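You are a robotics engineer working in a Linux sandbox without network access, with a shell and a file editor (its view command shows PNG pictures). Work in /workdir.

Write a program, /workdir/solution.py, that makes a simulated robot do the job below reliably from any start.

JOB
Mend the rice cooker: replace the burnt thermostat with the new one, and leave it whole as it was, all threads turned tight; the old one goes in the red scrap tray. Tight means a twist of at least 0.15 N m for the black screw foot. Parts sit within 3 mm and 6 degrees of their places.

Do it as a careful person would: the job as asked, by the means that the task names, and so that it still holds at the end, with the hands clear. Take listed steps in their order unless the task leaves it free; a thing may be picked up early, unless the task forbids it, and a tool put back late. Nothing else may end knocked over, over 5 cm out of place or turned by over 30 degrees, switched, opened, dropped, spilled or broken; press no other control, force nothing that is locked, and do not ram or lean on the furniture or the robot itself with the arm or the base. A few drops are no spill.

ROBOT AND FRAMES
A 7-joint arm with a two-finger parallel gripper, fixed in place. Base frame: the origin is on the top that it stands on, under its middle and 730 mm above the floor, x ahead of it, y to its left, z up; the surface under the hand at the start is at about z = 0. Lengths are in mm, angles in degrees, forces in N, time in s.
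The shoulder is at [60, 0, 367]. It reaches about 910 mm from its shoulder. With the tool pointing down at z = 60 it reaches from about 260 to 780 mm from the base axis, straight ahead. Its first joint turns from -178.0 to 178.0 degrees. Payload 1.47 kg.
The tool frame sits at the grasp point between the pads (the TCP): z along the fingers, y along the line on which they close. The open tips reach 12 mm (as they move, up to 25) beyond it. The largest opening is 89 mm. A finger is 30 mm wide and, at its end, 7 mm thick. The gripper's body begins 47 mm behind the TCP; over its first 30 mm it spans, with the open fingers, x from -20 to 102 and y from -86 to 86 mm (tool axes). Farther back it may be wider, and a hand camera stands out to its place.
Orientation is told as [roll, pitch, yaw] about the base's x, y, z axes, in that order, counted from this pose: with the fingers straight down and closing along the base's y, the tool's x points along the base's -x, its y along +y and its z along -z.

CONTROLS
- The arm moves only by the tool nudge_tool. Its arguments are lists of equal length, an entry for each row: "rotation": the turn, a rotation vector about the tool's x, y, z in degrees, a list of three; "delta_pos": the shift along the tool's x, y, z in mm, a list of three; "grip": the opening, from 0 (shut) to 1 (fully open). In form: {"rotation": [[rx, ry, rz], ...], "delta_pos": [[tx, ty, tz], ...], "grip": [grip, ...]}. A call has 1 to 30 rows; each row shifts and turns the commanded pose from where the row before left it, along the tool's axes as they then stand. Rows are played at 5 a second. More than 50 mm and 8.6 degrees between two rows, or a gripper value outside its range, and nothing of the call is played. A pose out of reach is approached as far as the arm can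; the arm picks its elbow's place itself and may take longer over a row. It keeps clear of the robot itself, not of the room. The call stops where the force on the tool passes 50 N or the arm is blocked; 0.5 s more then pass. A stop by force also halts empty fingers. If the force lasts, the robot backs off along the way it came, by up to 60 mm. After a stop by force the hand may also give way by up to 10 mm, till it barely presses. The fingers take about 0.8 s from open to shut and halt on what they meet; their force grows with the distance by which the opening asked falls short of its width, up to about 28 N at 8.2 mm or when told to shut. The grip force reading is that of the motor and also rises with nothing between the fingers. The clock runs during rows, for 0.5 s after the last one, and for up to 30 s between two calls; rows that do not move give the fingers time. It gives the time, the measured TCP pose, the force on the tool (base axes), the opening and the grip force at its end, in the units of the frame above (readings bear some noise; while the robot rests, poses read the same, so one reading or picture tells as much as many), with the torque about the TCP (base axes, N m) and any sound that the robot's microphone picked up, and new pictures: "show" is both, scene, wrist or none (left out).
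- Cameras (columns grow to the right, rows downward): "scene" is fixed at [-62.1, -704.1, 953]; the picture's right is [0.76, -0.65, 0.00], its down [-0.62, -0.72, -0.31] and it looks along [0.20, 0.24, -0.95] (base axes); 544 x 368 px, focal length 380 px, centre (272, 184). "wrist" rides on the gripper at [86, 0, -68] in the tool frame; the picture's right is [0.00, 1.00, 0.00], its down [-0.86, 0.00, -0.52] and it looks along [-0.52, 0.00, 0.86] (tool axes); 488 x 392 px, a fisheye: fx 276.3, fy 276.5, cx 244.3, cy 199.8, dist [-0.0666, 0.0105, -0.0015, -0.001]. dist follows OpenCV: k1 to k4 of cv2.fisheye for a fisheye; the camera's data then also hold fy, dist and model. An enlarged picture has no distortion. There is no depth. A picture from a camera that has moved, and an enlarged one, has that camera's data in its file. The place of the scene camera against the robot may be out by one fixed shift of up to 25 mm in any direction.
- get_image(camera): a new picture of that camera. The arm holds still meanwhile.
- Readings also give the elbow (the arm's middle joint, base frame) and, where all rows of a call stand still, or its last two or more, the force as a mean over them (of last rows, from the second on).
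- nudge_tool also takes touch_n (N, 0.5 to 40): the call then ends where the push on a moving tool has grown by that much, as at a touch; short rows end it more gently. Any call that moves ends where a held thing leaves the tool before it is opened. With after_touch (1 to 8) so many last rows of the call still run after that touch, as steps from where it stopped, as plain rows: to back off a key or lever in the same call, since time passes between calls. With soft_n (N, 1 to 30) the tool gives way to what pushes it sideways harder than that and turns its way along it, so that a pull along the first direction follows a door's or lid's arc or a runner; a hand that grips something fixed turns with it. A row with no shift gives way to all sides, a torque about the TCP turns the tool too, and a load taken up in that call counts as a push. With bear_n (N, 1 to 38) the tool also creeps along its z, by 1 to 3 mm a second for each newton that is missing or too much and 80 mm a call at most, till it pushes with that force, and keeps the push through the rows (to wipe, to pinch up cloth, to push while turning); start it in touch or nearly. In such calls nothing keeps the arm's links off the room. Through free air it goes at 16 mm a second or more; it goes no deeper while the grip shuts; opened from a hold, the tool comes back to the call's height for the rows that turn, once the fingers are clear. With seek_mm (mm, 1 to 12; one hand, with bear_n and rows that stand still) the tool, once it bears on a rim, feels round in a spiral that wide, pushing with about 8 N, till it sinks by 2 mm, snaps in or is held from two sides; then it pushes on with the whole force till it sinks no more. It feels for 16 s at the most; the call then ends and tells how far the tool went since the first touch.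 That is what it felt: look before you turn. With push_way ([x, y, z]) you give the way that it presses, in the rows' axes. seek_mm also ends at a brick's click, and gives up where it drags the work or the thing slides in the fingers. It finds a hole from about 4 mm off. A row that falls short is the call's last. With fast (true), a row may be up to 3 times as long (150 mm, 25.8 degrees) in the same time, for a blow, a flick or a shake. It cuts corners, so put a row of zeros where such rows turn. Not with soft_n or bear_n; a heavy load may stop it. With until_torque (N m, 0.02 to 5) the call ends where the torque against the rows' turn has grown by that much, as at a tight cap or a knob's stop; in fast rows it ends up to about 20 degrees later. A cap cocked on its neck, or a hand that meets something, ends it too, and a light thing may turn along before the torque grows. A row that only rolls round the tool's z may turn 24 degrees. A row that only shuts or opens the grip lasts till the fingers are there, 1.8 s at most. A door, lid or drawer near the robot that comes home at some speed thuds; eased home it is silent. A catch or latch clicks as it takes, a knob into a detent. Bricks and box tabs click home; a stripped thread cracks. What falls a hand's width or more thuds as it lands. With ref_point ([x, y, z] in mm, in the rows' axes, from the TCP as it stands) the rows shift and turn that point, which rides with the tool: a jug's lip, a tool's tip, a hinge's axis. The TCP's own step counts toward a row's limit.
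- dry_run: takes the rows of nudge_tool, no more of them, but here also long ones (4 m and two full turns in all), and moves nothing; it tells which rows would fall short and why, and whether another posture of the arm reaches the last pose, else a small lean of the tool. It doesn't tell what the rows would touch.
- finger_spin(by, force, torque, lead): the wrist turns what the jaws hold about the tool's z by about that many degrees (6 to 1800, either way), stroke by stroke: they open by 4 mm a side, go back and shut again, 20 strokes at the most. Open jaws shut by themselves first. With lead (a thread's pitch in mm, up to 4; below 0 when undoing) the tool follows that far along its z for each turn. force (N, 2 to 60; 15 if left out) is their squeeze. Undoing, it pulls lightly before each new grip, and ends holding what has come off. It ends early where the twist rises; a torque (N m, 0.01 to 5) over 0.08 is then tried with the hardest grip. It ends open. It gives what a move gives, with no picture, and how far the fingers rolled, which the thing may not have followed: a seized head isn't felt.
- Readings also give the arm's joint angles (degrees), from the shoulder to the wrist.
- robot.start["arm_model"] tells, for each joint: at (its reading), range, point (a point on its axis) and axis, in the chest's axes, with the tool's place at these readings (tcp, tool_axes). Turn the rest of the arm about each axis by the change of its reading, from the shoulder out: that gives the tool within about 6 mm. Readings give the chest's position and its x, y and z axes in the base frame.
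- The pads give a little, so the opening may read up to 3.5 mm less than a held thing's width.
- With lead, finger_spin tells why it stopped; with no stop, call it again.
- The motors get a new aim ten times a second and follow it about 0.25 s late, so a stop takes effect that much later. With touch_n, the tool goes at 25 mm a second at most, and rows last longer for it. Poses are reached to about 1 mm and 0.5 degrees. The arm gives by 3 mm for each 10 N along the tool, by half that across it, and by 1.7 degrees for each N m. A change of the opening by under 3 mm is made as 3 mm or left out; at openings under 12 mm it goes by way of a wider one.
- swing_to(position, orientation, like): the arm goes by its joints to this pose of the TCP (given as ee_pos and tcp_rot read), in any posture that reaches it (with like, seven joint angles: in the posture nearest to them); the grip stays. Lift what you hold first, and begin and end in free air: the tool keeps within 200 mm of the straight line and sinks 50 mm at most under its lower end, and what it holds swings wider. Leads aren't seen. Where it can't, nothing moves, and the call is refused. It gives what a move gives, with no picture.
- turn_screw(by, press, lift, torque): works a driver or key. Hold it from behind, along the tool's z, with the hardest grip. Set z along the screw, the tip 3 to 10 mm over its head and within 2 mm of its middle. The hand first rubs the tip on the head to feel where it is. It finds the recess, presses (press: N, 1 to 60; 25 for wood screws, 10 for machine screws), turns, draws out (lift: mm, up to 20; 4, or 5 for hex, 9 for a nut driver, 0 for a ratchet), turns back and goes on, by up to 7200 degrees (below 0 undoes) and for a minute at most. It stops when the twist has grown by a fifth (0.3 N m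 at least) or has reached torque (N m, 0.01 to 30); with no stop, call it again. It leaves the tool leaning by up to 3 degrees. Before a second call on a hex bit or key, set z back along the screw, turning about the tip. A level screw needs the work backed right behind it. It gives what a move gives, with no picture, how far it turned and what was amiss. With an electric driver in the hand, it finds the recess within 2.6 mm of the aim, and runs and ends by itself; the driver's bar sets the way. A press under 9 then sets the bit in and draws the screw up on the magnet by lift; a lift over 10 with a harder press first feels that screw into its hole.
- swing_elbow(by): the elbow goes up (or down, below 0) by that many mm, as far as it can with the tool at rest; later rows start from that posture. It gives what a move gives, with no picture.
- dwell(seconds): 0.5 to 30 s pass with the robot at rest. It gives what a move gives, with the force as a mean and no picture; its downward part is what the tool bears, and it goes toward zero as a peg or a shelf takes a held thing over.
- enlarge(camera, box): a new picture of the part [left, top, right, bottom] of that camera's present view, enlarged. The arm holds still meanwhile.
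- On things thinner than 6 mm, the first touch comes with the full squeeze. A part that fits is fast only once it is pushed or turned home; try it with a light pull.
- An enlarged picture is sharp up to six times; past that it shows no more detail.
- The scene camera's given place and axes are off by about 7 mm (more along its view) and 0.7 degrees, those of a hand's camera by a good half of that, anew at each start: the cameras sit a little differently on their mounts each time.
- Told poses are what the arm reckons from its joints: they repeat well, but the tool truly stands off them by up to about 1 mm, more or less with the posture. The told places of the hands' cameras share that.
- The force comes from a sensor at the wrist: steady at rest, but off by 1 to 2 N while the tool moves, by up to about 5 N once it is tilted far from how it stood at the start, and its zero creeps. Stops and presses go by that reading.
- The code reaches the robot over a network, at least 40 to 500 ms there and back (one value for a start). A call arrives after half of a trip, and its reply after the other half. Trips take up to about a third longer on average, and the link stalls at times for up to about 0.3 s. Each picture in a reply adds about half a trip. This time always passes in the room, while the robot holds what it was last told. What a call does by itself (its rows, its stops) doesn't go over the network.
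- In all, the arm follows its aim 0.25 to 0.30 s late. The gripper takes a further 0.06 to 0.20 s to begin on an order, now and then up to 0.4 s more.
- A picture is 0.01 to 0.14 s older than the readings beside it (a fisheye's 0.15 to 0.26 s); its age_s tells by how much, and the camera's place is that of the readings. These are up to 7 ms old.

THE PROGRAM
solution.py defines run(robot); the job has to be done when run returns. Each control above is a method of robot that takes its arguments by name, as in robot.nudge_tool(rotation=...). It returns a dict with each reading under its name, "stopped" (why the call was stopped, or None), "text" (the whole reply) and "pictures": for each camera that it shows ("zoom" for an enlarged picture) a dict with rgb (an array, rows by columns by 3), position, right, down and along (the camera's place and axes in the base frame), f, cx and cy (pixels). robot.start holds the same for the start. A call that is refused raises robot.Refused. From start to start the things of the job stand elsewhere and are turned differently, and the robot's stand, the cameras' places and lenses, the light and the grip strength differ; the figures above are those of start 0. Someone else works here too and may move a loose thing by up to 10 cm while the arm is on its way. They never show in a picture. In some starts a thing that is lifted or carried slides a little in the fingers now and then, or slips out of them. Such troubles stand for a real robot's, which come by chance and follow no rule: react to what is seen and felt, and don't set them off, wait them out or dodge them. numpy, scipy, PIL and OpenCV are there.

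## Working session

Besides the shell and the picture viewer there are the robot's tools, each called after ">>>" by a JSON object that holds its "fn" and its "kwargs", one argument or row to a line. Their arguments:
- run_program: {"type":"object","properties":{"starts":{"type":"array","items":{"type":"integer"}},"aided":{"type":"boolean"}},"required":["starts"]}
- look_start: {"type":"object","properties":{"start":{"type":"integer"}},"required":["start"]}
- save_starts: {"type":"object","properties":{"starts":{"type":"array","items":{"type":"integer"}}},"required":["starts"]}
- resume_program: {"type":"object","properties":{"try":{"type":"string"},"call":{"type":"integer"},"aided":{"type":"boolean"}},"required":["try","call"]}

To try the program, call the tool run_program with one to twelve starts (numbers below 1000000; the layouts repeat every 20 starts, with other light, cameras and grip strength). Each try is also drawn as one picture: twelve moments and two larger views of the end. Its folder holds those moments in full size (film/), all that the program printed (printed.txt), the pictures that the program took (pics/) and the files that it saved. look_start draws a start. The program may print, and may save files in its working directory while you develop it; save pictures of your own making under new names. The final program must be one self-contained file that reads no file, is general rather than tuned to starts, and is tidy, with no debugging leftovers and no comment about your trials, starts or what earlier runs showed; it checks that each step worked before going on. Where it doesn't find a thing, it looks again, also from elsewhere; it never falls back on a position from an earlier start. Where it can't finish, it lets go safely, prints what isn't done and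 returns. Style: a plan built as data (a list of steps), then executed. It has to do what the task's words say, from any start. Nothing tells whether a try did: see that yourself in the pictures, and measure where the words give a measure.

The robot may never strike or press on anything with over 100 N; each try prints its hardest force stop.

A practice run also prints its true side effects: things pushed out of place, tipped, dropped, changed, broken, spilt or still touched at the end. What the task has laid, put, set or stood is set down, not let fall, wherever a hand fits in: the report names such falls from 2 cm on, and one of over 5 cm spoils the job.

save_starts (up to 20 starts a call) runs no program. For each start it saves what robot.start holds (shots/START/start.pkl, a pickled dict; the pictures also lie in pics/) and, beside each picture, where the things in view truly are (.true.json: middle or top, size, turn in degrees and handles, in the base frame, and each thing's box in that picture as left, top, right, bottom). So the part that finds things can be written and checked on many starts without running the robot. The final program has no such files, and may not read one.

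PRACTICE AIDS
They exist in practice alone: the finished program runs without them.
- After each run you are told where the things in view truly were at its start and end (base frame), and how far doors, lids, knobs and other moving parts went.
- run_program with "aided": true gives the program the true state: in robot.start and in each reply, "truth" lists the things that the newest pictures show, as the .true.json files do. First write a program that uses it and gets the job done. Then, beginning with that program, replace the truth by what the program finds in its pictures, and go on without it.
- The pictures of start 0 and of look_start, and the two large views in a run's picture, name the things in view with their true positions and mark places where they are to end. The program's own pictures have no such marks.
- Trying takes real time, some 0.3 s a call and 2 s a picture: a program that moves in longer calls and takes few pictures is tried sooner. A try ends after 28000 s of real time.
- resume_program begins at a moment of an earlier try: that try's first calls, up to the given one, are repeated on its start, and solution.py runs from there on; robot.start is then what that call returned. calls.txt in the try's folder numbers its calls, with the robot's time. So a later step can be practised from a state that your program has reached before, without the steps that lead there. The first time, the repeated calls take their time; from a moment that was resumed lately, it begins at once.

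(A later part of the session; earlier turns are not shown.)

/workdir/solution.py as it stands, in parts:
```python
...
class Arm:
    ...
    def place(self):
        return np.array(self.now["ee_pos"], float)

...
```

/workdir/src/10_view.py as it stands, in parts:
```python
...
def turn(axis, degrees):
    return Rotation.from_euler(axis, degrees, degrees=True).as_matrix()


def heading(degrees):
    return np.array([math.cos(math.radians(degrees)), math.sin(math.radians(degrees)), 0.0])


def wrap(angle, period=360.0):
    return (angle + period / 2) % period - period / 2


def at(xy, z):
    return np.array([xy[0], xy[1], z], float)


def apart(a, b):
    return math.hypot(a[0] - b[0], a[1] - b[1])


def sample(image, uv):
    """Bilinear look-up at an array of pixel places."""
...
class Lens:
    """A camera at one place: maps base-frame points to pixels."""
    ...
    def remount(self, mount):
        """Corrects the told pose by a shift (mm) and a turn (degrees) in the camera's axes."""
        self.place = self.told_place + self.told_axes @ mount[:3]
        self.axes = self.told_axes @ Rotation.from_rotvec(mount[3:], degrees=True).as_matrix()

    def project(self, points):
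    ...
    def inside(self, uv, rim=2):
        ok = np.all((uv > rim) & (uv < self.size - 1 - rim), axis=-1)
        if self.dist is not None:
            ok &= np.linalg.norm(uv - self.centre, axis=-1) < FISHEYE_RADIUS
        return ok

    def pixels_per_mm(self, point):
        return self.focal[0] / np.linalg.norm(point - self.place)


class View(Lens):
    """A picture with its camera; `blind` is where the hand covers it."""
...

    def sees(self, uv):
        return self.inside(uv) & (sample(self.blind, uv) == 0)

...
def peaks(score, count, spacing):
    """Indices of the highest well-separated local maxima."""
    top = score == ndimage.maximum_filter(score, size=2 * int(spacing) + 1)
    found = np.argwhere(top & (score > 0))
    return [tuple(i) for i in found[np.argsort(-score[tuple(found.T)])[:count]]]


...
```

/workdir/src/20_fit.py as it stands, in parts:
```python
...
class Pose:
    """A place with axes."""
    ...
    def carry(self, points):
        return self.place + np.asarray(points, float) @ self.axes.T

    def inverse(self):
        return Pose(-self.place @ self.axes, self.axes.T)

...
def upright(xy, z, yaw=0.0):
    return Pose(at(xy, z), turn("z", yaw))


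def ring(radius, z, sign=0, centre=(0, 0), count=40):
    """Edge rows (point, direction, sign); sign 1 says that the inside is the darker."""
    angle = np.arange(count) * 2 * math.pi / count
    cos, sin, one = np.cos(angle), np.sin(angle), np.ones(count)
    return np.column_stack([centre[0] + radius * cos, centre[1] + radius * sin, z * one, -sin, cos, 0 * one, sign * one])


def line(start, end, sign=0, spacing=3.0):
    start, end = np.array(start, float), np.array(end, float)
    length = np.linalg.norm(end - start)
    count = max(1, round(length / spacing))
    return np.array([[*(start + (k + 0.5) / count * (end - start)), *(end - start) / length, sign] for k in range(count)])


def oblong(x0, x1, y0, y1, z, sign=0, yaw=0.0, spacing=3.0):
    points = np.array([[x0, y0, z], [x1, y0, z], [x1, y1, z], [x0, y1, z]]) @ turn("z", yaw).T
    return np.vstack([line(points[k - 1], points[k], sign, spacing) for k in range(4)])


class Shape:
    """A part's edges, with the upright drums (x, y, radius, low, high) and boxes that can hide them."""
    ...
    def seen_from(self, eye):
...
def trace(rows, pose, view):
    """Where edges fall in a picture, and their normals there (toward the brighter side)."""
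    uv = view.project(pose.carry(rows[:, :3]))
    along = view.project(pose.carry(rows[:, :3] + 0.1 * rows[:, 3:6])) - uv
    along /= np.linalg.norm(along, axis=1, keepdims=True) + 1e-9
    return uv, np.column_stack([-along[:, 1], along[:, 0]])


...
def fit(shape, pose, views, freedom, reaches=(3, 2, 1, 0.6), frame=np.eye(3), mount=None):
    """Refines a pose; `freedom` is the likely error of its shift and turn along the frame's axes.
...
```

```bash
cd /workdir && cat > src/00_head.py <<'E'
"""Replaces the burnt thermostat of an upturned rice cooker. Lengths are in mm, angles in degrees, forces in N.

The hand camera is first calibrated on the vent slots of the base shell. Every part is then found by fitting its
edges to a fresh picture, set down by touch, and looked at again before the next step of PLAN begins.
"""
import itertools
import math
from collections import namedtuple
from dataclasses import dataclass, replace

import cv2
import numpy as np
from scipy import ndimage
from scipy.optimize import least_squares
from scipy.spatial.transform import Rotation

PLAN = [
    ("survey", "bench"),
    ("take_off", "foot 1"),
    ("take_off", "foot 2"),
    ("take_off", "foot 3"),
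    ("take_off", "shell"),
    ("take_off", "bridge"),
    ("take_off", "spring"),
    ("scrap", "burnt thermostat"),
    ("put_in", "new thermostat"),
    ("put_in", "spring"),
    ("clip_on", "bridge"),
    ("put_in", "shell"),
    ("screw_on", "foot 1"),
    ("screw_on", "foot 2"),
    ("screw_on", "foot 3"),
    ("scrap", "burnt thermostat"),
]
ATTEMPTS = 7

# The robot.
SHOULDER = np.array([60.0, 0.0, 367.0])
ARM_LENGTH = 632.0      # shoulder to wrist, short of a full stretch
WRIST_OFFSET = 76.0     # from the wrist's bend to the tool's axis
WRIST_TO_TCP = 247.0
NEAREST = 215.0         # least distance of the TCP from the first joint's axis
STAND_HALF_WIDTH = 170.0
ROLL_RANGE = 155.0
STROKE_END = 143.0      # wrist roll at either end of a screwing stroke
FULL_OPENING = 88.7
FISHEYE_RADIUS = 262
MOUNT_PLAY = np.array([4, 4, 4, 0.5, 0.5, 0.5])
TRAVEL_HEIGHT = 180.0
SURVEY_HEIGHT = 330.0

# The cooker, upside down in its cradle, and the tray.
THERMOSTAT_SEAT = 64.0
SPRING_SEAT = 86.0
BRIDGE_SEAT = 99.0
SHELL_SEAT = 89.0
FOOT_SEAT = 112.0
STUD_TOP = 122.0
STUD_CIRCLE = 60.0
CLEAR_OF_COOKER = 150.0
THREAD_PITCH = 1.0
TIGHT = 0.27            # N m
TRAY_FLOOR = 4.0
E
python - <<'E'
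p='/workdir/src/10_view.py'
s=open(p).read()
s=s.replace('''    def sees(self, uv):''','''    def sees(self, uv):''')
open(p,'w').write(s)
E
cat >> src/20_fit.py <<'E'


def search(shape, view, grid, yaws, allowed=True, count=3):
    """The upright poses on a level grid at which the picture's edges run most like the shape's."""
    step = grid[1, 0, 0] - grid[0, 0, 0]
    allowed = allowed & view.inside(view.project(grid), -60)
    if not allowed.any():
        return []
    blur = max(1.0, 0.55 * step * view.pixels_per_mm(grid[allowed].mean(0)))
    down, right = np.gradient(cv2.GaussianBlur(np.sqrt(view.rgb + 4), (0, 0), blur) * blur, axis=(0, 1))
    xx, yy, xy = (right * right).mean(-1), (down * down).mean(-1), (right * down).mean(-1)
    field = np.dstack([xx - yy, 2 * xy]) / (xx + yy + 0.012)[..., None] * (view.blind == 0)[..., None]
    field = np.pad(field[1:-1, 1:-1], ((1, 1), (1, 1), (0, 0))).astype(np.float32)
    scores = np.zeros((len(yaws),) + grid.shape[:2])
    side = max(1, round(70 / step))
    for i, j in itertools.product(range(0, grid.shape[0], side), range(0, grid.shape[1], side)):
        tile = slice(i, i + side), slice(j, j + side)
        places = grid[tile][allowed[tile]]
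        for score, yaw in zip(scores, yaws if len(places) else ()):
            pose = Pose(places.mean(0), turn("z", yaw))
            rows = shape.seen_from(pose.inverse().carry(view.place))
            rows = rows[::math.ceil(len(rows) / 110)]
            nx, ny = trace(rows, pose, view)[1].T
            found = sample(field, view.project(places[:, None] + rows[:, :3] @ pose.axes.T))
            score[tile][allowed[tile]] = (found[..., 0] * (nx * nx - ny * ny) + found[..., 1] * 2 * nx * ny).mean(1)
    return [Pose(grid[i], turn("z", yaws[scores[:, i[0], i[1]].argmax()])) for i in peaks(scores.max(0), count, 2)]


def calibrate(shape, poses, views):
    """The hand camera's mount and a thing's one pose, from the poses that it seemed to have in several views."""
    points = shape.edges[::9, :3]
    seemed = [view.project(pose.carry(points)) for pose, view in zip(poses, views)]

    def gaps(x):
        for view in views:
            view.remount(x[:6])
        places = upright(x[6:8], SHELL_SEAT, x[8]).carry(points)
        return np.concatenate([(view.project(places) - uv).ravel() for view, uv in zip(views, seemed)]
                              + [3 * x[:6] / MOUNT_PLAY])

    x = least_squares(gaps, [0] * 6 + [*poses[0].place[:2], poses[0].yaw], loss="soft_l1").x
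    gaps(x)
    mount = x[:6].copy()
    pose, share = fit(shape, upright(x[6:8], SHELL_SEAT, x[8]), views, SLIDING, (2, 1, 0.6, 0.6), mount=mount)
    return mount, pose, share
E
cat > src/25_shapes.py <<'E'


# ---------------------------------------------------------------- the parts

SLIDING = np.array([3, 3, 0, 0, 0, 4])
LOOSE = np.array([1.5, 1.5, 3, 3, 3, 3])
IN_FINGERS = np.array([0.6, 0.6, 2, 0.7, 1.5, 2])

STUDS = [STUD_CIRCLE * heading(k)[:2] for k in (0, 120, 240)]
SLOTS = [oblong(34, 48, -1, 1, 23, 1, yaw, spacing=4.5) for yaw in range(0, 360, 15)]
KNOB = (0, 0, 20.5, 23, 37)
FEET = [(x, y, 13.2, 22, 39) for x, y in STUDS]
VENTS = Shape(SLOTS, drums=[KNOB] + [(x, y, 15.5, 22, 48) for x, y in STUDS])
CLOSED_SHELL = Shape(SLOTS + [ring(13.4, z, 1, stud, 24) for stud in STUDS for z in (23.3, 38.8)], drums=[KNOB] + FEET)
OPEN_COOKER = Shape([ring(86.1, -1, count=60), ring(83, -1, count=60)] + [ring(7, 20.2, 0, stud, 20) for stud in STUDS],
                    drums=[(x, y, 3, 20, 33) for x, y in STUDS])


@dataclass(frozen=True)
class Kind:
    """A sort of part. Its frame lies in the middle of its underside."""
    shape: Shape
    radius: float
    height: float
    period: float = 0           # the turn after which it looks the same; 0 for a round one
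    redness: tuple = (-9, 9)    # bounds on how much redder than the table it is ...
    patches: tuple = ((0, 0, 0),)   # ... at these points
    width: float = 0            # across the fingers
    opening: float = 0
    grip_height: float = 0      # of the TCP
    entry: float = 0            # how far over its seat it first meets the cooker
    window: float = 180         # how far from the bridge's line the hand may face inside the cooker
    share: float = 0.5          # of its edges that a picture has to bear out


FOOT = Kind(Shape([ring(13.4, 0.4, 1), ring(13.4, 15.8), ring(10.5, 19)],
                  drums=[(0, 0, 13.2, 0, 15.8), (0, 0, 10.3, 0, 19)], flanks=[(13.4, 0, 16, 1)]),
            radius=14, height=19, width=27.5, opening=38, grip_height=27.5, entry=11)
SHELL = Kind(Shape(SLOTS + [ring(3.75, 23, 0, stud, 20) for stud in STUDS], drums=[KNOB]),
             radius=87, height=37, period=120, width=39.5, opening=56, grip_height=49, entry=13)
BRIDGE = Kind(Shape([oblong(-46, 46, -9, 9, 2), ring(3, 2, 0, (36, 0), 12), ring(3, 2, 0, (-36, 0), 12),
                     line((-32, -9, 9), (32, -9, 9)), line((-32, 9, 9), (32, 9, 9))],
                    boxes=[((-32, -9, 0), (32, -7, 9)), ((-32, 7, 0), (32, 9, 9))]),
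              radius=47, height=9, period=180, patches=((-20, 0, 2), (0, 0, 2), (20, 0, 2)),
              width=18.2, opening=32, grip_height=26, entry=8)
SPRING = Kind(Shape([ring(11.6, 0.5), ring(11.8, 10.6), ring(10.4, 10.9)],
                    drums=[(0, 0, 11.4, 0, 10.2)], flanks=[(11.8, 1, 10.5, 0)]),
              radius=12.5, height=12, width=25, opening=38, grip_height=26.5, entry=6, window=21)
TABS = [oblong(15.5, 19, -2.5, 2.5, 22, 0, yaw, spacing=1.7) for yaw in range(0, 360, 90)]
THERMOSTAT = Kind(Shape([ring(20, 20.8), ring(19, 22), ring(9, 22, count=24), ring(7.5, 27, count=24)] + TABS,
                        drums=[(0, 0, 19.8, 0, 20.8), (0, 0, 8.8, 22, 25.5)], flanks=[(20, 6, 21, 0)]),
                  radius=20, height=27, period=90, patches=tuple(at(13 * heading(k), 22) for k in range(0, 360, 30)),
                  width=39.8, opening=51, grip_height=34, entry=7, window=21)
BURNT_THERMOSTAT = replace(THERMOSTAT)
TRAY = Kind(Shape([line(a, b) for x, y, z in ((55, 42.5, 24), (55, 42.5, 1)) for a, b in
                   (((-45, -y, z), (45, -y, z)), ((-45, y, z), (45, y, z)),
                    ((-x, -32, z), (-x, 32, z)), ((x, -32, z), (x, 32, z)))],
                  boxes=[((-54.5, -42, 0), (54.5, 42, 23.5))]),
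            radius=66, height=25, period=180, redness=(0.5, 9),
            patches=tuple((x, y, 20) for x in (-45, 0, 45) for y in (-32, 32)), share=0.4)


class Part:
    """A thing, where it was last seen, and where it sits in the cooker's frame."""

    def __init__(self, kind, seat=None):
        self.kind, self.seat = kind, seat
        self.pose = self.spot = None

    @property
    def on_bench(self):
        return self.pose is not None and self.pose.place[2] < 30

    def columns(self):
        """Upright columns (x, y, radius, top) that cover it."""
        if self.kind is TRAY:
            rows = [(x, y, 2, 25) for x, y in oblong(-53.5, 53.5, -41, 41, 0, spacing=5)[:, :2]]
        elif self.kind is BRIDGE:
            rows = [(x, 0, 10, 9) for x in range(-40, 41, 10)]
        elif self.kind is SHELL:
            rows = [(0, 0, 87, 23), (0, 0, 20, 37)]
        else:
            rows = [(0, 0, self.kind.radius, self.kind.height)]
        return [(*self.pose.carry([x, y, 0])[:2], radius, self.pose.place[2] + top) for x, y, radius, top in rows]
E
cat > src/30_arm.py <<'E'


# ---------------------------------------------------------------- the arm


class Trouble(Exception):
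    """A step went wrong in a way that another attempt may mend."""


Stance = namedtuple("Stance", "place face tilt", defaults=[0.0])


def attitude(face, tilt=0.0):
    """Tool axes with the camera side toward `face` and the fingers leaning `tilt` that way."""
    return turn("z", face) @ turn("y", -tilt) @ np.diag([1.0, -1.0, -1.0])


def face_and_tilt(axes):
    return math.degrees(math.atan2(axes[0, 1], -axes[1, 1])), math.degrees(math.asin(axes[2, 0]))


def tool_pose(reading):
    axes = Rotation.from_euler("xyz", reading["tcp_rot"], degrees=True).as_matrix()
    return Pose(reading["ee_pos"], axes @ attitude(180))


def bearing(point):
    return math.degrees(math.atan2(point[1] - SHOULDER[1], point[0] - SHOULDER[0]))


def wrist_roll(stance):
    return wrap(bearing(stance.place) - stance.face)


def fingertip(opening):
    """How far the tips reach past the TCP; the finger links swing them forward as they shut."""
    return math.sqrt(55.0 ** 2 - (opening / 2 - 8.9) ** 2) - 30.0


def reachable(stance):
    """Whether the arm gets there with some stretch and some wrist roll to spare."""
    along = attitude(stance.face, stance.tilt)[:, 2]
    to_shoulder = SHOULDER - (stance.place - WRIST_TO_TCP * along)
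    ahead = to_shoulder @ along
    aside = np.linalg.norm(to_shoulder - ahead * along) - WRIST_OFFSET
    return (math.hypot(ahead, aside) < ARM_LENGTH and apart(stance.place, SHOULDER) > NEAREST
            and abs(wrist_roll(stance)) < ROLL_RANGE)


def hand_boxes(opening):
    """The fingers, their links and the gripper's body as boxes (low, high) in the tool frame."""
    inner, tip = opening / 2 - 0.8, fingertip(opening)
    side = [([-16.5, inner, tip - 16], [16.5, inner + 9.5, tip + 1]),
            ([-16.5, inner, tip - 42], [16.5, inner + 16, tip - 12]),
            ([-19, inner, tip - 62], [19, inner + 34, tip - 36]),
            ([-20, inner - 20, -75], [20, inner + 42, tip - 56])]
    mirrored = [([low[0], -high[1], low[2]], [high[0], -low[1], high[2]]) for low, high in side]
    return side + mirrored + [([-20, -86, -100], [33, 86, -47])]


def hand_points(opening):
    """Points on the underside of everything from the fingertips up to the wrist."""
    boxes = hand_boxes(opening) + [([33, -45, -100], [102, 45, -47]), ([-48, -60, -200], [48, 60, -77])]
    return np.array([(x, y, high[2]) for low, high in boxes
                     for x in np.linspace(low[0], high[0], 4) for y in np.linspace(low[1], high[1], 4)])


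def corners(low, high):
    return np.array(list(itertools.product(*zip(low, high))), float)


class Arm:
    """Moves the tool between base-frame poses and watches what it holds."""

    def __init__(self, robot):
        self.robot = robot
        self.now = robot.start
        self.aim = self.tool
        self.opening = FULL_OPENING
        self.held = None
        self.heard = ""
        self.mount = np.zeros(6)

    @property
    def tool(self):
        return tool_pose(self.now)

    @property
    def stance(self):
        return Stance(self.aim.place, *face_and_tilt(self.aim.axes))

    @property
    def roll(self):
        return self.now["joint angles"][6]

    @property
    def push(self):
        """The upward force on the tool."""
        return self.now.get("mean force", self.now["ft_force"])[2]

    def grips(self, width):
        return self.now["gripper_force"] > 6 and -4.5 < self.now["grip_width"] - width < 2.5

    def play(self, poses, **options):
        """Runs through the poses, a row each. Returns why it ended early, or None."""
        for first in range(0, len(poses), 30):
            chunk = poses[first:first + 30]
            rows = [before.inverse() @ after for before, after in zip([self.aim] + chunk, chunk)]
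            self.now = self.robot.nudge_tool(
                rotation=[Rotation.from_matrix(row.axes).as_rotvec(degrees=True).round(5).tolist() for row in rows],
                delta_pos=[row.place.round(5).tolist() for row in rows],
                grip=[min(1.0, self.opening / FULL_OPENING)] * len(rows), **options)
            self.heard += " ".join(text for text in self.now["text"].splitlines() if text.startswith("heard"))
            ended = self.now["stopped"] or ("out of reach" if "out of reach" in self.now["text"] else None)
            self.aim = self.tool if ended else chunk[-1]
            if self.held and not self.grips(self.held):
                width, self.held = self.held, None
                self.rest(4)
                if not self.grips(width):
                    raise Trouble("it slipped out of the fingers")
                self.held = width
            if ended:
                return ended
        return None

    def rest(self, rows=2):
        self.play([self.aim] * rows)

    def path(self, goal, pace):
        """Poses along the straight way there, bent round the robot's own column."""
        start = self.stance
        level = bearing(start.place) - self.roll
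        face0 = level + wrap(start.face - level)
        swing = bearing(start.place) + wrap(bearing(goal.place) - bearing(start.place))
        face1 = swing + wrap(goal.face - swing)
        askew = Rotation.from_matrix(attitude(face0, start.tilt).T @ self.aim.axes).as_rotvec()
        fine = np.linspace(start.place, goal.place, 61)
        out = fine[:, :2] - SHOULDER[:2]
        radius = np.linalg.norm(out, axis=1)
        least = min(NEAREST + 40, radius[0], radius[-1])
        fine[:, :2] = SHOULDER[:2] + out * (np.maximum(radius, least) / radius)[:, None]
        run = np.concatenate([[0], np.cumsum(np.linalg.norm(np.diff(fine, axis=0), axis=1) + 1e-9)])
        swept = math.hypot(face1 - face0, goal.tilt - start.tilt) + math.degrees(np.linalg.norm(askew))
        rows = max(1, math.ceil(run[-1] / pace), math.ceil(swept / 8))
        return [Pose([np.interp(k * run[-1], run, fine[:, i]) for i in range(3)],
                     attitude(face0 + k * (face1 - face0), start.tilt + k * (goal.tilt - start.tilt))
                     @ Rotation.from_rotvec(askew * (1 - k)).as_matrix()) for k in np.arange(1, rows + 1) / rows]

    def go(self, goal, pace=40.0, wait=0):
        """A move through free air."""
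        poses = self.path(goal, pace)
        ended = self.play(poses + poses[-1:] * wait)
        if ended:
            raise Trouble(f"the arm didn't get there ({ended})")

    def settle(self, goal):
        """Goes there and works off what the joints' play leaves over."""
        self.go(goal, pace=25.0, wait=1)
        for _ in range(4):
            tool = self.tool
            skew = Rotation.from_matrix(tool.axes.T @ attitude(goal.face, goal.tilt)).magnitude()
            if apart(tool.place, goal.place) < 0.45 and abs(tool.place[2] - goal.place[2]) < 1 and skew < 0.009:
                break
            self.aim = tool
            self.go(goal, wait=1)

    def rise(self, z):
        if self.aim.place[2] < z - 1:
            self.go(self.stance._replace(place=at(self.aim.place, z)))

    def travel(self, goal, height=TRAVEL_HEIGHT):
        """Up, across and down."""
        height = max(height, goal.place[2])
        self.rise(height)
        if height > goal.place[2]:
            self.go(goal._replace(place=at(goal.place, height)))
        self.go(goal, wait=2)

    def shift(self, by, pace=40.0, wait=0, **options):
        rows = max(1, math.ceil(np.linalg.norm(by) / pace))
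        poses = [self.aim.moved(np.array(by) * k / rows) for k in range(1, rows + 1)]
        return self.play(poses + poses[-1:] * wait, **options)

    def lower(self, z, pace=1.5):
        """Sinks toward that height; tells whether it touched something on the way."""
        free = self.push
        for _ in range(4):
            if self.aim.place[2] < z + 0.2:
                break
            if self.shift([0, 0, z - self.aim.place[2]], pace, touch_n=3.0):
                self.shift([0, 0, -0.7], wait=2)
            if self.push - free > 1.2:
                return True
        return False

    def unload(self):
        """Takes the push off the tool where it stands."""
        self.shift([0, 0, self.tool.place[2] - self.aim.place[2]])

    def spin(self, degrees, sink=0.0, **options):
        """Rolls about the fingers' axis; positive is clockwise seen from above."""
        rows = max(1, math.ceil(abs(degrees) / 23.9))
        return self.play([Pose(self.aim.place - [0, 0, sink * k], self.aim.axes @ turn("z", degrees * k))
                          for k in np.arange(1, rows + 1) / rows], **options)

    def jaws(self, opening):
        self.held, self.opening = None, opening
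        self.rest(1)

    def clasp(self, width):
        """Shuts the fingers on a part of that width."""
        self.jaws(max(0.0, width - 12))
        if not self.grips(width):
            self.rest(3)
        if not self.grips(width):
            raise Trouble("the fingers didn't close on it")
        self.held = width

    def lift_elbow(self):
        """Brings the elbow back over the arm's plane, where wrist rolls have swung it out."""
        if abs(self.now["joint angles"][2]) > 20:
            self.now = self.robot.swing_elbow(by=200)
            self.aim = self.tool

    def wrist_lens(self):
        data = self.robot.start["pictures"]["wrist"]
        since = self.tool @ tool_pose(self.robot.start).inverse()
        moved = {key: since.axes @ data[key] for key in ("right", "down", "along")}
        return Lens({**data, **moved, "position": since.carry(data["position"])}, data["rgb"].shape[1::-1], self.mount)

    def view(self, picture):
        return View(picture, self.mount, [self.tool.carry(corners(*box)) for box in hand_boxes(self.now["grip_width"])])

    def look(self):
        return self.view(self.robot.get_image(camera="wrist")["pictures"]["wrist"])

    def look_at(self, point, radius):
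        """An enlarged picture of what lies within that radius of the point."""
        lens = self.wrist_lens()
        half = float(np.clip(radius * lens.pixels_per_mm(point), 42, 170))
        middle = np.clip(lens.project(point), half, lens.size - half)
        box = [int(v) for v in (*(middle - half), *(middle + half))]
        return self.view(self.robot.enlarge(camera="wrist", box=box)["pictures"]["zoom"])
E
grep -h "text" -r runs/00*/printed.txt | head -2; grep -h -o "stop stopped.*" runs/00*/printed.txt | sort | uniq -c | sort -rn | head
```

```text
dict_keys(['stopped', 'text', 'taken', 'truth', 'pictures'])
      3 stop stopped in row 8: the force on the tool changed by as much as was asked; the commanded pose now lies on the row's line, as far along as the tool got
      2 stop stopped in row 9: the force on the tool changed by as much as was aske
      2 stop stopped in row 5: the force on the tool changed by as much as was aske
      2 stop stopped in row 11: the force on the tool changed by as much as was ask
      1 stop stopped in row 9: the force on the tool changed by as much as was asked; the commanded pose now lies on the row's line, as far along as the tool got
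      1 stop stopped in row 8: the force on the tool changed by as much as was aske
      1 stop stopped in row 7: the force on the tool changed by as much as was aske
      1 stop stopped in row 6: the held thing left the tool; the commanded pose is now the measured one
      1 stop stopped in row 1: the held thing left the tool; the commanded pose is 
      1 stop stopped in row 13: the torque grew by the amount asked; the commanded 
```

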